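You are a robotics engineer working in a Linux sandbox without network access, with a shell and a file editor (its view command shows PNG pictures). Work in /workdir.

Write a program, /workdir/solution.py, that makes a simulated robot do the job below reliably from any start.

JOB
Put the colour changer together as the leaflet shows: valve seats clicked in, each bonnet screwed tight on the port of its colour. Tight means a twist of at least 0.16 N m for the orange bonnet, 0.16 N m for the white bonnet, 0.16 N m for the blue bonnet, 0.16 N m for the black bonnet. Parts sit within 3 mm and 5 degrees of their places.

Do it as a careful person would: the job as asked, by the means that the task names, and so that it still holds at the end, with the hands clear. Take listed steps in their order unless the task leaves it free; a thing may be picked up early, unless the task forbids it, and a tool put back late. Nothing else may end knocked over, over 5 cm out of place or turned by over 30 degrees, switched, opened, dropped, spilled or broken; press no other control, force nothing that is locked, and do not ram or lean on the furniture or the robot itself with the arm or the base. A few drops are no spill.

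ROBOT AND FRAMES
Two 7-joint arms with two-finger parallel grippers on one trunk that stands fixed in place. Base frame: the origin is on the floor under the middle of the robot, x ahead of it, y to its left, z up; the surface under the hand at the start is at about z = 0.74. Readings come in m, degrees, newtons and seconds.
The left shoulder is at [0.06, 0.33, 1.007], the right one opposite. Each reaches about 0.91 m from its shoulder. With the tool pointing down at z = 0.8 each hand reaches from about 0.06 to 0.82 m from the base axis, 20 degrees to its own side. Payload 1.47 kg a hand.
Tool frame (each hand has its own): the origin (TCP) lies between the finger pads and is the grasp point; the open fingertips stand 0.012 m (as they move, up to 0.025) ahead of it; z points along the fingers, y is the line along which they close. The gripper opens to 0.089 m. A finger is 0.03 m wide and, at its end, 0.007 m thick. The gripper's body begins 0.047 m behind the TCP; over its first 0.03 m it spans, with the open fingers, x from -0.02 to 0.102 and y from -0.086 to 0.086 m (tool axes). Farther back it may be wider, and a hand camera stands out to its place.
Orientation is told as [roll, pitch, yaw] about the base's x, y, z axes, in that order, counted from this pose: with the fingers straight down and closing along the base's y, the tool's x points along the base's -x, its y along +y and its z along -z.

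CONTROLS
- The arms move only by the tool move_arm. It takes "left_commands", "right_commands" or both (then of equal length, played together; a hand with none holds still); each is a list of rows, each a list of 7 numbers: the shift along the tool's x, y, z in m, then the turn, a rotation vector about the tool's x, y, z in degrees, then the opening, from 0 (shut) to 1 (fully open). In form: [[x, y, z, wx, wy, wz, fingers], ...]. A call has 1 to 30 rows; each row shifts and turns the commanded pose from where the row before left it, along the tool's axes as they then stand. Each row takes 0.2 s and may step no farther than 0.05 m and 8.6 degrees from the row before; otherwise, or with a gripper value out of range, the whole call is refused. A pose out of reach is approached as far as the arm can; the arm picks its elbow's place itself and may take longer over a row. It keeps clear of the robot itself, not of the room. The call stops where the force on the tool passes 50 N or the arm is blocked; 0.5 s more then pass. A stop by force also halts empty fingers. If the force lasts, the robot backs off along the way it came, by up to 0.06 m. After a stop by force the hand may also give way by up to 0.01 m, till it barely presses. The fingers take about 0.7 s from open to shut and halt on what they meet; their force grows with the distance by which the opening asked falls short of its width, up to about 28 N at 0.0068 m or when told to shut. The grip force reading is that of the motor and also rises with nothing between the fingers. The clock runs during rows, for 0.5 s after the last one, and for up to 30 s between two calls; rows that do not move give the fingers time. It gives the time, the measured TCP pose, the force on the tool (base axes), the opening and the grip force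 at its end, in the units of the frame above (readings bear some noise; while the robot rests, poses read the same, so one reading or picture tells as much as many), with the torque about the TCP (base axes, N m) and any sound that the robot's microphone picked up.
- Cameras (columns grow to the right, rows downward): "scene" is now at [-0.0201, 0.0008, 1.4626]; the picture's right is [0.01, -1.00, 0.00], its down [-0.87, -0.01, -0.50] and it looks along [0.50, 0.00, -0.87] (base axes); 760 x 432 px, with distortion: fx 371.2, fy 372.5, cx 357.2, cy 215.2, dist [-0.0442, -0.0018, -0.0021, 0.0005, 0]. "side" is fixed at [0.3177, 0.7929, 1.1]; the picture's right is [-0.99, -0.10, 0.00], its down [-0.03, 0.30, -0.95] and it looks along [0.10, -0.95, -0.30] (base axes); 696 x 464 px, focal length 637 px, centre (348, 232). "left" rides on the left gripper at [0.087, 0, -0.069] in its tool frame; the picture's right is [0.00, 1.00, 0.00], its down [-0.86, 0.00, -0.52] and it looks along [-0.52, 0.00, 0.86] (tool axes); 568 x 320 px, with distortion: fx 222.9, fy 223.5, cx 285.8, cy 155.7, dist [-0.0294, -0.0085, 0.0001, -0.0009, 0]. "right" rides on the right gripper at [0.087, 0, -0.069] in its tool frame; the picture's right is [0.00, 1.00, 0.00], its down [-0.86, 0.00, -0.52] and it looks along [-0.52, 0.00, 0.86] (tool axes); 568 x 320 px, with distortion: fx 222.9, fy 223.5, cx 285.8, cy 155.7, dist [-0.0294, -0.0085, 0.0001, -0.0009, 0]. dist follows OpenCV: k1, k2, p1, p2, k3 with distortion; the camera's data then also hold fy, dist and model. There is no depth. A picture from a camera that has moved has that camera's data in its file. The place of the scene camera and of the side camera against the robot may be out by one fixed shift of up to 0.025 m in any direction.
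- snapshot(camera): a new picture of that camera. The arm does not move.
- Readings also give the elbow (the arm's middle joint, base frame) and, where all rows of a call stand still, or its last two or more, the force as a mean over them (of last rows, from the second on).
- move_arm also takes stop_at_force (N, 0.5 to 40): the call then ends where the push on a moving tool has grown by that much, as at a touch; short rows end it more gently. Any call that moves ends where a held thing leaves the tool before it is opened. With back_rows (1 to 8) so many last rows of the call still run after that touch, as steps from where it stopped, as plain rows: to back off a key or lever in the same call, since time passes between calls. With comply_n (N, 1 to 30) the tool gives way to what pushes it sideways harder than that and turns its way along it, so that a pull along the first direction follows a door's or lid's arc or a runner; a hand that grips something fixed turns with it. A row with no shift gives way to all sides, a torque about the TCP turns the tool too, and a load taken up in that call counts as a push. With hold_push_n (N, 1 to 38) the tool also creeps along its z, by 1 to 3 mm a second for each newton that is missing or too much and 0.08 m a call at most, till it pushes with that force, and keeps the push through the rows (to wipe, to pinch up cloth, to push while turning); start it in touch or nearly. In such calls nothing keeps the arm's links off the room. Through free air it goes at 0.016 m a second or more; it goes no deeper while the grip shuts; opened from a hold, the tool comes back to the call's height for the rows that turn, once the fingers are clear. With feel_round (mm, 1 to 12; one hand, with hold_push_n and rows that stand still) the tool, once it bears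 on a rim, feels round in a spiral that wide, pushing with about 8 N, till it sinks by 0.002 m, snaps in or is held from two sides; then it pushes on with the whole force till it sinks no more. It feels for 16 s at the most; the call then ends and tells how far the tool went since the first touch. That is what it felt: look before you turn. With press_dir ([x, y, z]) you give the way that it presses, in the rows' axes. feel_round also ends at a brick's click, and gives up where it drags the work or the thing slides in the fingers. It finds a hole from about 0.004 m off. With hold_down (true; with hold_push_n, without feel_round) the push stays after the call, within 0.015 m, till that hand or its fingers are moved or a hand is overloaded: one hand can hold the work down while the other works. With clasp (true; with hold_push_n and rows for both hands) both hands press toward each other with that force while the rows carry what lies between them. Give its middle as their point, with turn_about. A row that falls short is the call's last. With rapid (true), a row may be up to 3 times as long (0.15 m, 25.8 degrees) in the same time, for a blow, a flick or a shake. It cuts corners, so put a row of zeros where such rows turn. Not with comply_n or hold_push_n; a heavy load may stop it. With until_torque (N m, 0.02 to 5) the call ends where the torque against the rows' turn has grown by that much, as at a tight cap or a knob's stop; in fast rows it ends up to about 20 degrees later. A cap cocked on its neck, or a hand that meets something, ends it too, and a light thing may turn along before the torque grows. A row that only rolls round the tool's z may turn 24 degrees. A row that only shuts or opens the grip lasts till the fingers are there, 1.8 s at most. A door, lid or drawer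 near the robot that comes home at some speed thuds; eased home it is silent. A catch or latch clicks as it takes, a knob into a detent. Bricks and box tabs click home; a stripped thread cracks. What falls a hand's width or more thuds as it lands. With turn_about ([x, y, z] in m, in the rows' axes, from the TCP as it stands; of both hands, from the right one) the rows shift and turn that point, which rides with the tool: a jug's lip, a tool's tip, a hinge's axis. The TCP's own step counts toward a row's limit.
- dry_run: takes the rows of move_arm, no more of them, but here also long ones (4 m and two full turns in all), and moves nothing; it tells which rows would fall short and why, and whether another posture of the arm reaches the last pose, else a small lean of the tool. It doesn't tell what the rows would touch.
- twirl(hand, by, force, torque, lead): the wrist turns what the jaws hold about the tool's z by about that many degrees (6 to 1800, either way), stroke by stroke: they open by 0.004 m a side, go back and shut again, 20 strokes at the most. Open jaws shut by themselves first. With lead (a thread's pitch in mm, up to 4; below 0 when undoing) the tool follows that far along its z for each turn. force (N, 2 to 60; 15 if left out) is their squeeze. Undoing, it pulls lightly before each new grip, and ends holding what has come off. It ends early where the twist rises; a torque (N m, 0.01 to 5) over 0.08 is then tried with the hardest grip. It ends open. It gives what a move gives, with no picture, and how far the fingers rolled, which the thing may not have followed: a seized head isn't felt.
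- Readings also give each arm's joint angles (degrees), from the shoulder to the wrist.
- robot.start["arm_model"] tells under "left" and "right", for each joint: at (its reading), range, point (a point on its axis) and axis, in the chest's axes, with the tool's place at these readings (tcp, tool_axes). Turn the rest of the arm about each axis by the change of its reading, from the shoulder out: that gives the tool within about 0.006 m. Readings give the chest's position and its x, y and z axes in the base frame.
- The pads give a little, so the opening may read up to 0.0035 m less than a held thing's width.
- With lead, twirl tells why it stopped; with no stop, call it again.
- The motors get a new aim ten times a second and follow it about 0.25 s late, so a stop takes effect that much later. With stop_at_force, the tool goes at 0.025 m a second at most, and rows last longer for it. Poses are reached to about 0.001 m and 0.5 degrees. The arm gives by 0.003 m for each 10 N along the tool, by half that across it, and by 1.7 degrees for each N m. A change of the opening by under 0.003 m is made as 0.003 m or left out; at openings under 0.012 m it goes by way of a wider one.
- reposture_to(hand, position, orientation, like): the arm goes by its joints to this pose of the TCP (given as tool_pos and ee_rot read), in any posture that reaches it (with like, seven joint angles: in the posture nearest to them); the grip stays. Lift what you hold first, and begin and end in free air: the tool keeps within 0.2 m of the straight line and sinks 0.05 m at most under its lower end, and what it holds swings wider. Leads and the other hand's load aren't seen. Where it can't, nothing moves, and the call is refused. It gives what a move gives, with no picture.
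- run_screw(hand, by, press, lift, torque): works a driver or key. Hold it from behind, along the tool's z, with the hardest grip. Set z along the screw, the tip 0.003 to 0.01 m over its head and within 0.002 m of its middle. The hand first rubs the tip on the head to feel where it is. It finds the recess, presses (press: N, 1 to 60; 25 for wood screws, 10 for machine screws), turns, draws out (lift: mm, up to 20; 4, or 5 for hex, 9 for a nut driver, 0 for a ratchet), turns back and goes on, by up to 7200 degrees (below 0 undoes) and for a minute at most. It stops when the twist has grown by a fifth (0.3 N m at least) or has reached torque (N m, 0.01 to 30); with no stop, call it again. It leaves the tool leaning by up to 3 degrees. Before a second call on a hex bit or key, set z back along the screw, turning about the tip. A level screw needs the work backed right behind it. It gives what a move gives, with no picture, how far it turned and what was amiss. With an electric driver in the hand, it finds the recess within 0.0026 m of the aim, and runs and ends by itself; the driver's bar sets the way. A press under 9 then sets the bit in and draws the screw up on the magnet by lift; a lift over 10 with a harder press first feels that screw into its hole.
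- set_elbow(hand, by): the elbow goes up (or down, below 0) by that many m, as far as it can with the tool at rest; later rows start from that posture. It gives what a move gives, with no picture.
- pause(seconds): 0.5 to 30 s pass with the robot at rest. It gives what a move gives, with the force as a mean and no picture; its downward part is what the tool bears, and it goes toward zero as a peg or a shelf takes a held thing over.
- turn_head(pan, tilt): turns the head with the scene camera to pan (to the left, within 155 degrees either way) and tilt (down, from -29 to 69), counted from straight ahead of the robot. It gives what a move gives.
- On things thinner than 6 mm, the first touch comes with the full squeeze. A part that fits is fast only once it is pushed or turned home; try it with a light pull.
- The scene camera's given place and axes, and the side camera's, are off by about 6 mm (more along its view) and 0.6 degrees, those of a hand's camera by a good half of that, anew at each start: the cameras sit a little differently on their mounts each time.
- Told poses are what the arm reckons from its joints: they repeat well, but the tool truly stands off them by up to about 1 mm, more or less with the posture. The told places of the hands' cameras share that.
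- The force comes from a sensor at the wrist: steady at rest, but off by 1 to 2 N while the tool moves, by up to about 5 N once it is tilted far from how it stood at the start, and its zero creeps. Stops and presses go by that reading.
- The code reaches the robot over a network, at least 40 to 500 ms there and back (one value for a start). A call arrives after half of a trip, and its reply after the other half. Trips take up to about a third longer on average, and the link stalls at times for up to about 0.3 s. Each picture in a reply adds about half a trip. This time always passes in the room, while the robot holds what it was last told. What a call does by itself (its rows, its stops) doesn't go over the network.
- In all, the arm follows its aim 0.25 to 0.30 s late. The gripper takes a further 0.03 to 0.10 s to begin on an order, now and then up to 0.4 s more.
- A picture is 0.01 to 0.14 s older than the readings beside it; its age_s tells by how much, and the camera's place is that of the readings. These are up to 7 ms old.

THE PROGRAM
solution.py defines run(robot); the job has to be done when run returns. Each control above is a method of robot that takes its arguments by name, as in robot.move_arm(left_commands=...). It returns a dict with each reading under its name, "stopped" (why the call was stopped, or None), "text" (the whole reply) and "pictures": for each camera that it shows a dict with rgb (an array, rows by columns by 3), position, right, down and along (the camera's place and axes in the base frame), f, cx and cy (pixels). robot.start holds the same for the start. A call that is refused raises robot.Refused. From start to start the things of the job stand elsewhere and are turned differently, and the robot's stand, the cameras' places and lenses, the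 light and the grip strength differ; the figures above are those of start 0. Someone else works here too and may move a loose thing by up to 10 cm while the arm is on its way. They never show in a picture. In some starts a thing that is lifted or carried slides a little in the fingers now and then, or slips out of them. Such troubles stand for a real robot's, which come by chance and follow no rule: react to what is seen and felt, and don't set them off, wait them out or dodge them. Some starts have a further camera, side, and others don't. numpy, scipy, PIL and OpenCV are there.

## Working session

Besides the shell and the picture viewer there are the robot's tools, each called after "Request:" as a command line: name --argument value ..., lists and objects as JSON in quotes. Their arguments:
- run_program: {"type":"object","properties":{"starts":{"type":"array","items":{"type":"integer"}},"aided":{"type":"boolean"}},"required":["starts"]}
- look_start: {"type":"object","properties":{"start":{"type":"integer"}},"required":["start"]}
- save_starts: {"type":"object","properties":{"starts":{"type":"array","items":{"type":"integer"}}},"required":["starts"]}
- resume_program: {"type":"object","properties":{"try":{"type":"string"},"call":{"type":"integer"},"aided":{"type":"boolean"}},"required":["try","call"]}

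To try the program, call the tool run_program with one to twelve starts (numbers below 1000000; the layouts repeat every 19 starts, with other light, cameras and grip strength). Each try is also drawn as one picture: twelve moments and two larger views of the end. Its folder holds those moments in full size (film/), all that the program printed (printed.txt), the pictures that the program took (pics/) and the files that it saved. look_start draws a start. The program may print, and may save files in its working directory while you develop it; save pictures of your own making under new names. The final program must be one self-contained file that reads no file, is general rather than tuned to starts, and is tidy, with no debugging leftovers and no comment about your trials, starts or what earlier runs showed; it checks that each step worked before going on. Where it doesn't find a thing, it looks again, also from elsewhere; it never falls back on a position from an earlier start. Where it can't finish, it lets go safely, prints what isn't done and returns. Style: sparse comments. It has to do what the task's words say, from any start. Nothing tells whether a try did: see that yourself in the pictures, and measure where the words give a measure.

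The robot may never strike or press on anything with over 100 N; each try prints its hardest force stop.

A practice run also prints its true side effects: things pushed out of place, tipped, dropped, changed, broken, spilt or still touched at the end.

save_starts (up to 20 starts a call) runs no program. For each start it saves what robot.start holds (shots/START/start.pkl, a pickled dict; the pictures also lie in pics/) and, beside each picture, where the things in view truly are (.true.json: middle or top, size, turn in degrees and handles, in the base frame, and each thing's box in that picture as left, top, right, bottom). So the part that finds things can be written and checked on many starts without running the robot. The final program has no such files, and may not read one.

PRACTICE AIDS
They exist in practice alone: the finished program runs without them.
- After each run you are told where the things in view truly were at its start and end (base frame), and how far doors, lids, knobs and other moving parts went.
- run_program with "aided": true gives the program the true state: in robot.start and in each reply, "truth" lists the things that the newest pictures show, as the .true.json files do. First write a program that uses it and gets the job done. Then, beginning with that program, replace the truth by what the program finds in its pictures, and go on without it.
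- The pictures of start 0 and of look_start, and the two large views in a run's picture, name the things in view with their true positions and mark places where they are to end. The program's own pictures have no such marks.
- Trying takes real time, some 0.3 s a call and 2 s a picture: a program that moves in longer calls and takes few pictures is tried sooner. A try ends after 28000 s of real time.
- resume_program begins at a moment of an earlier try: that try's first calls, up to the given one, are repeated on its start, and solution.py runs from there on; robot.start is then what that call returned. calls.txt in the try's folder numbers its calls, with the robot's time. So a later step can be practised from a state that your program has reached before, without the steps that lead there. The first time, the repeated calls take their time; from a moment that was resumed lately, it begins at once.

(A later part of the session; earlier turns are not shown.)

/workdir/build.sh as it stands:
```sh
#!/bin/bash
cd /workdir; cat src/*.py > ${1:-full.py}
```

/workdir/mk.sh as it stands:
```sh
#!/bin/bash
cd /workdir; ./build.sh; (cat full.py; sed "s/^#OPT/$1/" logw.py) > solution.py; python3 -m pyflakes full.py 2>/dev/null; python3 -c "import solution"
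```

```bash
cd /workdir && cat src/70_job.py logw.py
```

```text
# ---------------------------------------------------------------- moving about and looking

class Workplace:
    def __init__(self, robot):
        self.robot = robot
        self.arms = [Arm(robot, side) for side in ("left", "right")]
        self.world = World()
        self.planner = Planner(self.world, self.arms)
        self.bench_colours = {}
        self.move = None

    def picture(self, camera):
        picture = self.robot.snapshot(camera=camera)["pictures"][camera]
        colour = bench_colour(picture["rgb"])
        if colour is not None:
            self.bench_colours[camera] = colour
        if camera not in self.bench_colours:
            raise Setback(f"the {camera} camera does not see the bench")
        return View(picture, self.bench_colours[camera])

    def hand_picture(self, arm):
        view = self.picture(arm.side)
        if arm.mount_error is not None:
            view.mount(arm.mount_error)
            if arm.held is None:
                self.world.paint_backdrop(view)
        for (low, high), side in itertools.product(finger_boxes(arm.width), (1, -1)):
            corners = box_corners(np.subtract(low, [MM, 0.5 * MM, MM]), np.add(high, MM))
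            view.cover(view.clear, arm.pose.world(corners * [1, side, 1]), 0)
        return view

    def clearance(self, arm, poses):
        points = hand_points(round(arm.opening if arm.held is None else arm.width, 3))
        if arm.held:
            points = np.concatenate([points, part_points(Part(arm.held.kind, arm.held.centre, arm.held.axis))])
        points = np.concatenate([pose.world(points) for pose in poses])
        room = points[:, 2].min() - TABLE
        if not self.world.leaflet:
            return room - 0.15
        near_ports = np.linalg.norm((points - self.world.manifold.centre)[:, :2], axis=1) < 0.14
        beside = np.abs(self.world.manifold.local(points)[:, 0])
        slide = 0.012 * (arm.held is not None) * (near_ports & (beside < 0.04))
        return min(room, self.world.room(np.concatenate([points, points - np.outer(slide, UP)])).min())

    def route(self, arm, goal):
        """Up and across to over a goal, as low as is clear."""
        margin = 0.012 if arm.held else 0.022
        for detour in (0, 0.08, 0.16):
            for z in np.arange(min(arm.pose.place[2], goal.place[2]), 1.12, 0.008):
                start, end = arm.pose.at_least(z), goal.at_least(z)
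                poses = arm.glide(start, end)
                if detour:
                    middle = poses[len(poses) // 2].shifted(np.array([-detour, 0, 0]))
                    poses = arm.glide(start, middle) + arm.glide(middle, end)
                if self.clearance(arm, [start, end]) > margin and self.clearance(arm, poses) > margin:
                    return [start] + poses
        raise Setback(f"no clear way for the {arm.side} hand")

    def hover(self, arm, goal):
        """Brings a hand to a pose, or as low over it as is clear, with the other hand out of the way."""
        self.park(self.arms[arm is self.arms[0]])
        try:
            self.go(arm, goal)
        except Setback:
            arm.barred += [goal] * (arm.lost is None)
            raise

    def go(self, arm, goal):
        arm.raise_elbow()
        poses = self.route(arm, goal)
        goal = poses[-1]
        if (arm.held or abs(arm.joints[2]) < 35) and arm.can_follow(poses):
            arm.follow(poses)
            return
        for z in np.arange(0.93, 1.1, 0.04):
            start, end = arm.posture(arm.pose.at_least(z), 0), arm.posture(goal.at_least(z), 0)
            if end is None:
                break
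            start = arm.joints if start is None else start
            swing = [arm.forward(start + (end - start) * t)[0] for t in np.linspace(0, 1, 15)]
            if self.clearance(arm, swing) > 0.03:
                arm.lift(max(0.0, z - arm.pose.place[2]))
                try:
                    arm.swing_to(goal.at_least(z), end)
                except self.robot.Refused:
                    break
                arm.follow([goal])
                return
        poses = self.route(arm, goal)
        if not arm.can_follow(poses):
            raise Setback(f"the {arm.side} arm can't get there")
        arm.follow(poses)

    def park(self, arm):
        place = arm.pivots[0] + [0.27, 0.2 * arm.outward, 0.03]
        if np.linalg.norm(arm.pose.place - place) > 0.03:
            roll = np.clip(arm.roll(arm.pose), 60, 300)
            self.go(arm, Pose(place, pointing_down(arm.bearing(place) + roll)))

    def viewpoint(self, arm, target, roll, height, aside):
        """A clear pose with the fingers down over a target, or aside toward the camera; None if there is none."""
        wanted = target + UP * height - aside * heading(arm.bearing(target) + roll)
        out = (wanted - arm.pivots[0]) * [1, 1, 0]
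        reach = np.linalg.norm(out)
        place = wanted + out * (np.clip(reach, 0.22, 0.66) / reach - 1)
        for lift in (0, 0.02, 0.04):
            pose = Pose(place + UP * lift, pointing_down(arm.bearing(place) + roll))
            if (np.linalg.norm(place - wanted) < 0.07 and self.clearance(arm, [pose]) > 0.023
                    and arm.posture(pose) is not None and not arm.has_failed_at(pose)):
                return pose
        return None

    def look(self, arm, target, roll=None, height=0.1, aside=0.0):
        roll = arm.roll(arm.pose) if roll is None else roll
        arm.opening = FULL_OPENING
        if arm.width < FULL_OPENING - 0.01 and self.clearance(arm, [arm.pose]) < 0.01:
            arm.opening = arm.width
            arm.lift(0.06)
            arm.opening = FULL_OPENING
        for other in sorted([np.clip(roll, 25, 335), *range(30, 331, 30)], key=lambda r: abs(r - roll)):
            pose = self.viewpoint(arm, target, other, height, aside)
            if pose:
                self.hover(arm, pose)
                return self.hand_picture(arm)
        raise Setback(f"the {arm.side} hand can't look there")

    def calibrate(self, arm):
        """Looks at the ports from all sides to learn how the hand's camera is mounted."""
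        if arm.mount_error is not None:
            self.world.manifold = arm.manifold
            return
        world, views, sights = self.world, [], []
        target = min((world.manifold.world([0, y, 0]) for y in (-0.03, 0.03)), key=arm.distance)
        first_time = all(a.mount_error is None for a in self.arms)
        rolls = (30, 30, 100, 170, 240, 310)
        for i, roll in enumerate(rolls if arm.outward > 0 else 360 - np.array(rolls)):
            view = self.look(arm, target - heading(0) * 0.07 * (i == 0), roll, 0.11 + 0.07 * (i == 0))
            sight = scan(view, ring_outline, world.manifold, 0.04 if i == 0 else 0.015, (-2, 0, 2), 5.2)
            sight = settle(view, ring_outline, sight, (8, 4, 2), (0.01, 0.01, 0.004, 0.05))
            if sight.score > 0.25:
                views.append(view)
                sights.append(sight)
                if first_time and len(views) == 1:
                    shift = (sight.centre - world.manifold.centre) * [1, 1, 0]
                    world.shift(shift)
                    target = target + shift
        if len(views) < 3:
            raise Setback(f"the {arm.side} camera does not make out the ports")
        arm.mount_error, arm.manifold, misfit = calibrate(views, sights)
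        if first_time:
            world.shift(arm.manifold.centre - world.manifold.centre)
        world.manifold = arm.manifold
        self.gauge(arm)

    def touch(self, arm, point, margin=0.0):
        """Lowers the shut fingertips onto a point, and tells how far over it they met something."""
        place = point + UP * fingertip(0)
        rolls = sorted([np.clip(arm.roll(arm.pose), 25, 335), *range(30, 331, 15)],
                       key=lambda r: abs(r - arm.roll(arm.pose)))
        poses = (Pose(place, pointing_down(arm.bearing(place) + roll)) for roll in rolls)
        poses = (p for p in poses if self.planner.room(p.raised(0.004), 0) > margin and arm.posture(p) is not None)
        pose = min(itertools.islice(poses, 6), key=arm.has_failed_at, default=None)
        if pose is None:
            raise Setback(f"the {arm.side} hand has no room to feel there")
        arm.set_fingers(0)
        self.hover(arm, pose.raised(0.045))
        arm.lower(pose.raised(-6 * MM), 3, 0.014)
        return arm.pose.place[2] - place[2]

    def gauge(self, arm):
        """Touches the bench near the ports to learn how far the arm's told height is off."""
        world = self.world
        for spot in self.planner.spots(world.home(SEAT, "white"), "blue", [arm], 4):
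            try:
                error = self.touch(arm, spot, 0.01)
            except Setback:
                continue
            arm.height_error = error * (abs(error) < 4.5 * MM)
            arm.lift(0.05)
            if arm.height_error:
                return

    def survey(self):
        for arm in self.arms:
            self.park(arm)
        world = self.world
        for pan, tilt in ((0, 58), (15, 50), (-15, 50)):
            self.robot.turn_head(pan=pan, tilt=tilt)
            view = self.picture("scene")
            if world.manifold is None:
                seen = find_manifold(view)
            else:
                seen = scan(view, ring_outline, world.manifold, 0.05, (0,), 1.3)
            if seen is not None:
                seen = settle(view, ring_outline, seen, (2, 1.5), (0.02, 0.02, 0.01, 0.05))
                if world.manifold is None:
                    world.manifold = Fixture(seen.centre * [1, 1, 0] + UP * BLOCK_TOP, seen.yaw)
                view.place = view.place + world.manifold.centre - seen.centre
                world.take_survey(view)
                return view
        raise Setback("the manifold is not to be seen")


# ======== dev wrapper (not part of the solution)
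import pickle,time,traceback,sys,re
np.set_printoptions(precision=1,suppress=True,linewidth=200)
_run=run
NEAR={}; MAXN=2; DROP={}; DROPLEN=.3; LAST=99
#OPT
del STEPS[LAST:]
def run(robot):
    rng=np.random.default_rng(int(robot.start['pictures']['scene']['rgb'].sum())); D=[]; LOG=open('log.txt','w'); st={'t':0,'job':None,'truth':None}
    def log(*a): print(f"{st['t']:.0f}",*a,file=LOG,flush=True)
    def caller(): return '/'.join(f.name for f in traceback.extract_stack()[:-2] if hasattr(Job,f.name) and f.name not in('assemble','fit','picture','hand_picture','hover','go'))
    class R:
        def __getattr__(s,n): return getattr(robot,n)
        def snapshot(s,camera):
            r=robot.snapshot(camera=camera); J=st['job']; a=[x for x in J.arms if x.side==camera]; pic=dict(r['pictures'][camera])
            pic['rgb']=cv2.imencode('.png',pic['rgb'])[1]; st['truth']=r.get('truth')
            D.append(dict(cam=camera,tag=caller(),t=st['t'],pic=pic,truth=r.get('truth'),world=pickle.dumps(wstate(J.world)),
              **(dict(p=a[0].pose.place,R=a[0].pose.axes,w=a[0].width,err=a[0].mount_error,held=a[0].held and (a[0].held.kind.name,a[0].held.centre,a[0].held.axis)) if a else {})))
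            log(f'PIC{len(D)-1}',caller()); return r
        def move_arm(s,**k):
            side='left' if 'left_commands' in k else 'right'; arm=[a for a in st['job'].arms if a.side==side][0]; rows=k[side+'_commands']
            if arm.held and st.get('grip') is None: st['grip']=1; st['fuse']=rng.uniform(.02,DROPLEN) if rng.uniform()<DROP.get(arm.held.kind.name.split()[-1],0) else 9e9
            if not arm.held: st['grip']=None
            if arm.held and len(k)==1:
                for i,row in enumerate(rows):
                    st['fuse']-=np.linalg.norm(row[:3])
                    if st['fuse']<0:
                        st['fuse']=9e9; o=arm.held.width/.089+.09; robot.move_arm(**{side+'_commands':rows[:i+1]+[[0]*6+[o]]*3}); k={side+'_commands':[[0]*7]}; log('TESTDROP'); break
            r=robot.move_arm(**k); st['t']=r['time_s']
            if caller().endswith('tighten'): st.setdefault('tw',[]).append(r[side+'_wrist_torque'][2])
            o={a:b for a,b in k.items() if 'commands' not in a and a!='press_dir'}
            if o or r['stopped'] or r.get('heard'):
                x=[f'{kk[-22:]}={v}' for kk,v in r.items() if 'touch' in kk or 'reach' in kk or 'felt' in kk or 'feel' in kk]
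                log(' ',caller().split('/')[-1],side[0],*[f'{a[:5]}={b}' for a,b in o.items()],np.array(r[side+'_tool_pos'])*1000,'F',np.array(r[side+'_ft_force']),'tz',r[side+'_wrist_torque'][2],'w',r[side+'_gripper_width'],re.sub(r'stopped in row|\([a-z]* hand\)|; the commanded.*|the force on the tool changed by as much as was asked|and bears again, or is held from two sides','',str(r['stopped'] or ''))[:110],r.get('heard') or '',*x)
            return r
        def set_elbow(s,**k):
            a=[a for a in st['job'].arms if a.side==k['hand']][0]; r=robot.set_elbow(**k); log('ELBOW',a.joints[2],r[k['hand']+'_joint angles'][2],(r[k['hand']+'_tool_pos']-a.pose.place)*1000,round(r['time_s']-st['t'],1),r['stopped'] or ''); st['t']=r['time_s']; return r
        def dry_run(s,**k):
            r=robot.dry_run(**k)
            if 'every row' not in r['text']: log('DRY',r['text'][:200])
            return r
        def reposture_to(s,**k):
            log('REPOSTURE',k['hand'])
            try: return robot.reposture_to(**k)
            except robot.Refused as e: log('REF',e); raise
    def wstate(W):
        f=lambda x: x and (x.centre,x.yaw)
        return dict(manifold=f(W.manifold),leaflet=f(W.leaflet),stand=f(W.stand),edge=W.bench_edge,loose=[(p.kind.name,p.centre,p.axis,p.sunk_to) for p in W.loose],fitted={k:[x.name for x in v] for k,v in W.fitted.items()})
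    def terr(p):
        T=[t for t in st['truth'] or [] if t['name']==p.kind.name]
        if not T: return ''
        t=min(T,key=lambda t:np.linalg.norm(t['centre']-p.centre)); return f"err {(p.centre-t['centre'])*1000} tilt {p.tilt:.0f}/{t['tilt']}"
    def desc(x):
        if isinstance(x,Part): return f'<{x.kind.name} {x.centre*1000} t{x.tilt:.0f} s{x.score:.2f} {terr(x)}>'
        if isinstance(x,Move): return f'<move {x.arm.side} sl{x.grip.slant} L{int(x.grip.lengthwise)} op{x.opening*1000:.0f} port{int(x.into_port)} short{x.short*1000:.0f} c{x.cost:.1f} roll {x.arm.roll(x.take):.0f}>{x.arm.roll(x.put):.0f} put{x.put.place*1000} {desc(x.part)}>'
        if isinstance(x,Kind): return x.name
        if isinstance(x,(tuple,list)): return ' '.join(map(desc,x))
        if isinstance(x,(float,np.floating)): return f'{x:.4f}'
        return str(x) if isinstance(x,(str,bool,type(None))) else ''
    def wrap(obj,name,after=None):
        f=getattr(obj,name)
        def g(*a,**k):
            try: r=f(*a,**k)
            except Exception as e: log('EXC',name,repr(e)); raise
            log(name,after(r,*a) if after else desc(r)); return r
        setattr(obj,name,g)
    init=Job.__init__; ent=Job.enter
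    def enter(s,move,port):
        a=move.arm; n=move.grip.kind.name.split()[-1]
        if rng.uniform()<NEAR.get(n,0) and st.setdefault('nd',{}).get(n,0)<MAXN:
            st['nd'][n]=st['nd'].get(n,0)+1
            s.hover(a,move.put.shifted(np.array([rng.uniform(-.025,.005),rng.uniform(-.02,.02),entry_height(move.grip.kind)]))); log('TESTDROP near')
            a.send([[0]*6+[a.held.width/.089+.09]]*3); a.send([[0]*7])
        return ent(s,move,port)
    Job.enter=enter
    def ini(s,r): init(s,r); st['job']=s
    Job.__init__=ini
    for n in ('prepare','examine','enter','feel_top','turn_bonnet','fell_in'): wrap(Job,n)
    wrap(Job,'advance',lambda r,s,k,p:f'DONE {k.name} {p}' if r else ''); wrap(Job,'gauge',lambda r,s,a:f'{a.side} {a.height_error*1000:.1f}')
    wrap(Job,'survey',lambda r,s:' '.join(f'{p.kind.name.split()[-1][:3]}{p.score:.2f}' for p in s.world.loose)+f' {s.world.manifold.centre*1000}')
    wrap(Job,'check_grip',lambda r,s,a:desc(a.held.part(a.pose)))
    wrap(World,'detect'); wrap(Job,'tighten',lambda r,*a:f"{r} {st.pop('tw',[])}")
    wrap(World,'forget',lambda r,s,p,*a:desc(p)+caller()) if 0 else 0
    wrap(sys.modules[__name__] if __name__ in sys.modules and hasattr(sys.modules[__name__],'end_shade') else type('x',(),{'end_shade':0}),'end_shade')
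    try: _run(R())
    except Exception: traceback.print_exc(file=sys.stdout); log(traceback.format_exc())
    finally:
        log('END cpu',time.process_time()); pickle.dump(D,open('data.pkl','wb'))
```

```bash
cd /workdir && cat src/80_steps.py
```

```text
# ---------------------------------------------------------------- finding and handling parts

class Handler(Workplace):
    def nearest_arm(self, point):
        return min(self.arms, key=lambda arm: abs(arm.distance(point) - 0.42) + 0.15 * (arm.pose.place[2] > 1.0)
                   + (not 0.22 < arm.distance(point) < 0.7))

    def examine(self, arm, guess):
        """A part's pose from three sides, however it rests; None where it isn't there."""
        world, views = self.world, []
        along = np.degrees(np.arctan2(guess.axis[1], guess.axis[0])) - arm.bearing(guess.centre)
        first = along % 180
        rolls = [first, first + 90, first + 180][::1 if arm.roll(arm.pose) < first + 90 else -1] + [(first + 270) % 360]
        for roll in rolls:
            views.append(self.look(arm, guess.centre, roll, 0.085, 0.03))
            open_views = [view for view in views if not world.hidden(guess, view.place)]
            if len(open_views) == 3:
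                break
        views = open_views if len(open_views) > 1 else views
        world.update(views[-1], guess)
        return world.identify(views, guess)

    def locate(self, arm, part, roll=None):
        """Makes sure of a part's pose with a hand's camera, and tells whether it is there."""
        self.calibrate(arm)
        seen = None
        if part.tilt < 10 and not part.doubtful:
            view = self.look(arm, part.centre, roll)
            self.world.update(view, part)
            seen = self.world.track(view, part)
        if seen is None or (seen.score < GOOD_MATCH and not part.sunk_to):
            seen = self.examine(arm, part)
        if seen is None:
            self.world.forget(part, phantom=True)
            return False
        part.centre, part.axis, part.sunk_to, part.doubtful = seen.centre, seen.axis, seen.sunk_to, False
        return True

    def confirm(self, guess):
        guess.doubtful = not guess.sunk_to
        try:
            return self.locate(self.nearest_arm(guess.centre), guess)
        except Setback:
            self.world.forget(guess, phantom=True)
            return False

    def look_for(self, kind, place, roll=None):
        """Looks round a place for a part, and tells whether it was found."""
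        arm = self.nearest_arm(place)
        try:
            self.calibrate(arm)
            view = self.look(arm, place * [1, 1, 0] + UP * TABLE, roll, 0.15)
        except Setback:
            return False
        for guess in sorted(self.world.detect(view, {kind: 3}, 0.2), key=lambda p: -p.merit):
            if np.linalg.norm(guess.centre - view.place) < 0.42:
                self.world.loose.append(guess)
                if self.confirm(guess):
                    return True
        return False

    def find(self, kind):
        """Searches where a part was last, then from the head, then all over the bench."""
        world = self.world
        last = world.last_seen.get(kind)
        duds = [(k, place) for k, place in world.misses
                if sum(k is other and np.linalg.norm(place - p) < 0.012 for other, p in world.misses) > 1]
        for rolls, ruled_out in (((120, 300), duds), ((210, 30), [])):
            world.phantoms = ruled_out
            if last is not None and any(self.look_for(kind, last, roll) for roll in rolls):
                return
            known = list(world.loose)
            self.survey()
            if any(self.confirm(p) for p in list(world.loose) if p.kind is kind and p not in known):
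                return
            cells = np.concatenate([world.bare_cells, [world.manifold.port(port) for port in PORTS]])
            middle = world.manifold.centre if last is None else last
            cells = cells[np.argsort(np.linalg.norm(cells - middle, axis=1))]
            while len(cells):
                if self.look_for(kind, cells[0], rolls[0]):
                    return
                cells = cells[np.linalg.norm(cells - cells[0], axis=1) > 0.14]
        raise GiveUp(f"a {kind.name} is nowhere to be seen")

    def prepare(self, kind, port):
        """The next move toward fitting a part, checked from close by with the hand that is to make it."""
        world, checked, confirmed = self.world, None, []
        for _ in range(14):
            for other in (kind, *KINDS):
                while world.unfound(other) > 0:
                    self.find(other)
            parts = sorted((p for p in world.loose if p.kind is kind), key=lambda p: (
                not checked or p is not checked[1], np.linalg.norm(p.centre - world.manifold.port(port))))
            move = next(filter(None, (self.planner.plan(part, port) for part in parts)), None)
            if move is None and checked:
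                move = self.planner.fetch(parts[0], port) or self.planner.make_room(parts[0], port)
            arm, part = (move.arm, move.part) if move else (self.nearest_arm(parts[0].centre), parts[0])
            unsure = [p for p in world.loose if p.doubtful and p is not part and p not in confirmed
                      and np.linalg.norm(p.centre - part.centre) < 0.08]
            if checked != (arm, part):
                checked = (arm, part) if self.locate(arm, part, arm.roll(move.take) if move else None) else None
            elif unsure:
                confirmed.append(unsure[0])
                self.confirm(unsure[0])
            elif move:
                return move
            else:
                part.bumped = ()
                world.doubt(part)
                break
        raise Setback(f"there is no way to take the {kind.name}")

    def pick(self, move):
        arm, part = move.arm, move.part
        arm.opening = move.opening
        self.hover(arm, move.take)
        if arm.lower(move.take, 5):
            part.bumped += (move.take,)
            for other in self.world.loose:
                if np.linalg.norm(other.centre - part.centre) < 0.06:
                    self.world.doubt(other)
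            raise Setback(f"the fingers met something on their way down to the {part.kind.name}")
        arm.settle_at(move.take, 0.8 * MM)
        arm.set_fingers(0)
        width, grip = arm.width, move.grip
        self.world.forget(part)
        if not (2 * MM if grip.rough else grip.width - 4 * MM) < width < grip.width + 2 * MM:
            self.world.misses += [(part.kind, part.centre)] * (width < 2 * MM)
            arm.set_fingers(move.opening)
            raise Setback(f"the fingers shut to {width / MM:.0f} mm instead of on the {part.kind.name}")
        arm.held = replace(grip, width=width) if grip.rough else grip
        arm.lift(0.035 if part.sunk_to else 0.015, 0.01)

    def check_grip(self, arm):
        """Looks at the held part, and takes over its place in the fingers."""
        grip, pose, view = arm.held, arm.pose, self.hand_picture(arm)
        view.shadowed = grip.kind is not SPRING
        expected = grip.part(pose)
        expected.score = view.score(expected)
        fits = [(1.0, expected)]
        slides = [(x, 0, 0) for x in (-12, -6, 6, 12)] + [(0, 0, z) for z in (6, 12) if z < grip.kind.bite - 4]
        for trust, free, slide in ((0.97, 0, (0, 0, 0)), (0.8, 1, (0, 0, 0)), *((0.75, 0, s) for s in slides)):
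            start = replace(expected, centre=expected.centre + pose.axes @ slide * MM)
            fits.append((trust, refine(start, [view], (5, 3, 2, 1.5), free, pose.axes)))
        seen = max(fits, key=lambda fit: fit[0] * fit[1].score)[1]
        shift = seen.centre - expected.centre
        centre = expected.centre + shift * (0.5 + 0.5 * ramp(np.linalg.norm(shift), 3 * MM, 6 * MM))
        arm.held = replace(grip, centre=(centre - pose.place) @ pose.axes, axis=seen.axis @ pose.axes)

    def let_go(self, arm):
        arm.set_fingers(arm.held.width + 7 * MM)
        arm.lift(0.05, 0.015)

    def set_down(self, arm, put, drop=0.0):
        grip = arm.held
        self.hover(arm, put)
        touched = arm.lower(put.raised(0 if drop else -4 * MM), 3, 0.011)
        if touched and arm.pose.place[2] > put.place[2] + 6 * MM:
            arm.lift(0.03)
            raise Setback(f"something is in the way of the {grip.kind.name}")
        self.let_go(arm)
        self.world.loose.append(replace(grip.part(put.raised(-drop)), doubtful=grip.rough))

    def shift_part(self, move):
        """Carries out a move to another place on the bench."""
        arm, put = move.arm, move.put
        self.move = move
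        self.pick(move)
        if not move.grip.rough:
            self.check_grip(arm)
            put = arm.held.pose(move.grip.part(put), put.axes[:, 1])
        self.set_down(arm, put, move.short)

    def recover(self, move):
        """Leaves both hands empty and clear of the work."""
        for arm in self.arms:
            if arm.held:
                try:
                    self.set_down(arm, move.take)
                    self.world.loose[-1].sunk_to = move.part.sunk_to
                except Setback:
                    arm.set_fingers(move.opening)
            elif arm.opening < arm.width - 3 * MM:
                arm.set_fingers(arm.width + 7 * MM)
            if arm.pose.place[2] < 0.95:
                arm.lift(0.05)
            if arm.lost:
                self.world.last_seen[arm.lost.kind], arm.lost = arm.lost.centre, None


# ---------------------------------------------------------------- the job

STEPS = ([(kind, port) for kind in (SEAT, NEEDLE, SPRING) for port in ("orange", "white", "blue")]
         + [(STRAINER, "black")] + [(kind, port) for port, kind in BONNETS.items()])
THREAD_PITCH = 1.5 * MM
THREAD_LENGTH = 5 * MM
CLICK_FORCE = 37
TIGHT = 0.225       # N m, with a margin over the 0.16 that is asked for


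class Job(Handler):
    def __init__(self, robot):
        super().__init__(robot)
        self.unclicked = {port for kind, port in STEPS if kind is SEAT}
        self.done = set()
        self.checked = None     # the port whose contents were felt since the last setback

    def listen(self, arm, port):
        """Notes whether a port's seat was last heard to click in or to pop out."""
        if arm.clicks:
            (self.unclicked.add if arm.clicks[-1] == "pop" else self.unclicked.discard)(port)
        arm.clicks = []

    def enter(self, move, port):
        """Brings the held part into or over its port, and tells its height over home."""
        arm, kind = move.arm, move.grip.kind
        home, entry, inside = self.world.home(kind, port), entry_height(kind), release_height(kind) + 1.5 * MM
        in_front = self.world.manifold.axes @ [-0.075, 0, 0]
        self.hover(arm, move.put.shifted(in_front + UP * (arm.pose.place[2] - move.put.place[2])))
        arm.clicks = []
        for _ in range(3 if kind in MOUTHS else 1):
            self.check_grip(arm)
            goal = arm.held.pose(home, move.put.axes[:, 1])
            self.hover(arm, goal.raised(entry))
            self.feel_way_in(arm, goal, inside, entry, move.short)
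            self.listen(arm, port)
            off = arm.pose.place - goal.place
            if kind not in MOUTHS and port in self.unclicked:
                arm.lift(0.075)
                raise Setback(f"the seat of the {port} port popped out")
            if -5 * MM < off[2] < (inside if kind in MOUTHS else 0.028) and np.linalg.norm(off[:2]) < 6.5 * MM:
                return off[2]
            arm.lift(entry + 0.025 if kind in MOUTHS else 0.075 - off[2])
        raise Setback(f"the {kind.name} does not go into the {port} port")

    def feel_way_in(self, arm, goal, inside, entry, short):
        """Lowers the held part, and searches while it rests on a rim: by pecks where rubbing would lever the seat."""
        pecks, end = arm.held.kind is SPRING, short or -6 * MM
        way = np.degrees(np.arctan2(*np.cross(goal.axes[:, 1], UP)[1::-1]))
        asides = [0 * UP] + [heading(way + turn) * 3 * MM for turn in (0, 180, 60, 120, 240, 300) if pecks]
        for i, aside in enumerate(asides):
            if i:
                arm.lift(4 * MM)
            arm.lower(goal.shifted(aside).raised(end), 4, entry + 6 * MM - end)
            if arm.pose.place[2] - goal.place[2] < inside:
                return
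        for _ in range(0 if pecks else 2):
            before = arm.pose.place - goal.place
            if before[2] < inside or before[2] > 0.04 or np.linalg.norm(before[:2]) > 5 * MM:
                break
            arm.press(8, arm.still(10), feel_round=5)
            if arm.pose.place[2] - goal.place[2] > before[2] - 1.5 * MM:
                break

    def fell_in(self, kind):
        """Feels whether a part that was lost over a port has stayed on it."""
        world = self.world
        last = world.last_seen.get(kind)
        for port in PORTS if last is not None and world.unfound(kind) > 0 else ():
            due = [k for k, p in STEPS if p == port and k not in world.fitted[port]]
            if (due[:1] == [kind] and np.linalg.norm((last - world.manifold.port(port))[:2]) < 0.045
                    and self.feel_top(self.fitter(kind, port), kind, port) > -3 * MM):
                world.fitted[port].append(kind)
                return True
        return False

    def fitter(self, kind, port):
        arm = min(self.planner.fitters(kind, port) or self.arms, key=lambda a: a.pose.place[2])
        self.calibrate(arm)
        return arm

    def feel_top(self, arm, kind, port, force=0):
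        """How far a part's top stands over its fitted height, after a push with the shut fingertips."""
        height = self.touch(arm, self.world.home(kind, port).at(kind.half / MM))
        if force and height > -3 * MM:
            before = arm.pose.place[2]
            arm.bear_down(force if height < 8 * MM else 8)
            height += arm.pose.place[2] - before
        self.listen(arm, port)
        arm.lift(0.03)
        return height

    def settle_part(self, kind, port):
        """Feels whether a part is home, presses on it while it or its seat isn't, and tells its height."""
        arm, allowed = self.fitter(kind, port), 2 * MM if kind in MOUTHS else THREAD_LENGTH + 2.5 * MM
        for force in (0, 8, 8):
            height = self.feel_top(arm, kind, port, CLICK_FORCE if port in self.unclicked else force)
            if height < -3 * MM or (height < allowed and port not in self.unclicked):
                break
        if -3 * MM < height < allowed:
            self.unclicked.discard(port)
        return height

    def grasp_bonnet(self, arm, kind, port, height, roll):
        """Takes a bonnet on its thread afresh, with the wrist rolled for a stroke."""
        home = self.world.home(kind, port)
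        place = home.centre + UP * (height + grips(kind)[0].centre[2])
        goal = Pose(place, pointing_down(arm.bearing(place) + roll))
        arm.set_fingers(0.046)
        if np.linalg.norm(arm.pose.place - place) < 8 * MM:
            arm.follow(arm.glide(arm.pose, goal))
            arm.raise_elbow()
        else:
            self.hover(arm, goal)
            if arm.lower(goal, 5):
                raise Setback(f"the fingers met something on their way down to the {kind.name}")
        arm.settle_at(goal)
        arm.set_fingers(0)
        if abs(arm.width - 2 * kind.radius) > 4 * MM:
            self.unfit(kind, port, "is not between the fingers")

    def turn_bonnet(self, arm, kind, port, height, degrees):
        """Turns a bonnet stroke by stroke till it binds, and tells how far it went."""
        turned, sense = 0.0, np.sign(degrees)
        while turned < abs(degrees):
            left = float(np.clip(height - sense * THREAD_PITCH * turned / 360, 0, THREAD_LENGTH))
            self.grasp_bonnet(arm, kind, port, left, 180 + 145 * sense)
            start = arm.roll(arm.pose)
            steps = [10] * 29 if left > 2.4 * MM or sense < 0 else [10] * 14 + [5] * 30 if left > 1.6 * MM else [5] * 58
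            rows = [[0, 0, sense * step * THREAD_PITCH / 360, 0, 0, sense * step, 0] for step in steps]
            reply = arm.send(rows, until_torque=0.08 if sense > 0 else 0.5)
            turned += abs(start - arm.roll(arm.pose))
            if reply["stopped"]:
                break
        arm.set_fingers(0.046)
        arm.lift(0.05, 0.015)
        return turned

    def tighten(self, arm, kind, port):
        """Turns in small steps till the wrist feels the twist at rest, and tells whether it did."""
        self.grasp_bonnet(arm, kind, port, 0, 300)
        arm.send(arm.still(3))
        zero = arm.twist
        for _ in range(40):
            step = 3 if arm.twist - zero < TIGHT - 0.03 else 2
            arm.send([[0, 0, 0, 0, 0, step, 0]] + arm.still(3))
            if arm.twist - zero > TIGHT:
                break
        twist = arm.twist - zero
        arm.set_fingers(0.046)
        arm.lift(0.05, 0.015)
        return twist > TIGHT - 0.035

    def screw_on(self, arm, kind, port, height):
        for _ in range(4):
            turned = self.turn_bonnet(arm, kind, port, height, 360 * (height / THREAD_PITCH + 1))
            height = self.feel_top(arm, kind, port)
            if not -3 * MM < height < 9 * MM:
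                break
            if height < 2 * MM and self.tighten(arm, kind, port):
                return height
            if height >= 2 * MM:
                self.turn_bonnet(arm, kind, port, height, -min(turned, 720) - 90)
                height = self.feel_top(arm, kind, port, 8)
            height = max(height, 0.0)
        else:
            raise Setback(f"the {kind.name} does not screw down tight")
        return height

    def unfit(self, kind, port, reason, height=0.0):
        """Counts a part as loose again, and lifts it off the port where it stands too high."""
        part = self.world.home(kind, port)
        self.world.fitted[port].remove(kind)
        self.done.discard((kind, port))
        if kind is SEAT:
            self.unclicked.add(port)
        self.world.last_seen[kind] = part.centre + self.world.manifold.axes @ [-0.05, 0, 0]
        if height > 0:
            part.sunk_to, part.centre = NECK_TOP, part.centre + UP * height
            move = self.planner.fetch(part, port, 0.012)
            if move:
                self.shift_part(move)
        raise Setback(f"the {kind.name} {reason}")

    def expect_home(self, kind, port, height):
        if abs(height) > 2.5 * MM:
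            self.unfit(kind, port, f"is felt {height / MM:.0f} mm off its height", height)

    def advance(self, kind, port):
        """Makes the next move toward fitting a part, and tells whether the part is now home."""
        fitted = self.world.fitted[port]
        self.move = None
        if self.fell_in(kind):
            return False
        if kind in fitted:
            height = self.settle_part(kind, port)
        else:
            if fitted and (port in self.unclicked or (kind not in MOUTHS and self.checked != port)):
                self.expect_home(fitted[-1], port, self.settle_part(fitted[-1], port))
                self.checked = port
            move = self.prepare(kind, port)
            if not move.into_port:
                self.shift_part(move)
                return False
            self.move = move
            self.pick(move)
            height = self.enter(move, port)
            fitted.append(kind)
            if kind in MOUTHS or height > THREAD_LENGTH + 3.5 * MM:
                self.let_go(move.arm)
                height = self.settle_part(kind, port)
        if kind not in MOUTHS and -3 * MM < height < 0.01:
            height = self.screw_on(self.move.arm if self.move else self.fitter(kind, port), kind, port, height)
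        self.expect_home(kind, port, height)
        return True

    def assemble(self):
        moves = collections.Counter()
        while len(self.done) < len(STEPS):
            kind, port = step = next(step for step in STEPS if step not in self.done)
            moves[step] += 1
            if moves[step] > 16:
                raise GiveUp(f"the {kind.name} could not be fitted")
            try:
                if self.advance(kind, port):
                    self.done.add(step)
            except Setback as trouble:
                print(f"Setback with the {kind.name} for the {port} port: {trouble}")
                self.checked = None
                self.recover(self.move)

    def withdraw(self):
        for action in (lambda: self.recover(self.move), *(functools.partial(self.park, arm) for arm in self.arms)):
            try:
                action()
            except (Setback, self.robot.Refused) as trouble:
                print(f"While clearing the hands: {trouble}")


def run(robot):
    job = Job(robot)
    try:
        job.survey()
        job.assemble()
        print("The colour changer is put together.")
    except (GiveUp, Setback, robot.Refused) as trouble:
        left = [f"{kind.name} ({port} port)" for kind, port in STEPS if (kind, port) not in job.done]
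        print(f"Stopped: {trouble}. Not done: {', '.join(left)}")
    job.withdraw()
```

```bash
cd /workdir && ./mk.sh && grep -n "DROP=" solution.py | head -3 && awk 'length>120{print FILENAME": "FNR": "length}' src/*.py
```

```text
2174:NEAR={}; MAXN=2; DROP={}; DROPLEN=.3; LAST=99
src/20_vision.py: 159: 123
src/20_vision.py: 316: 121
```

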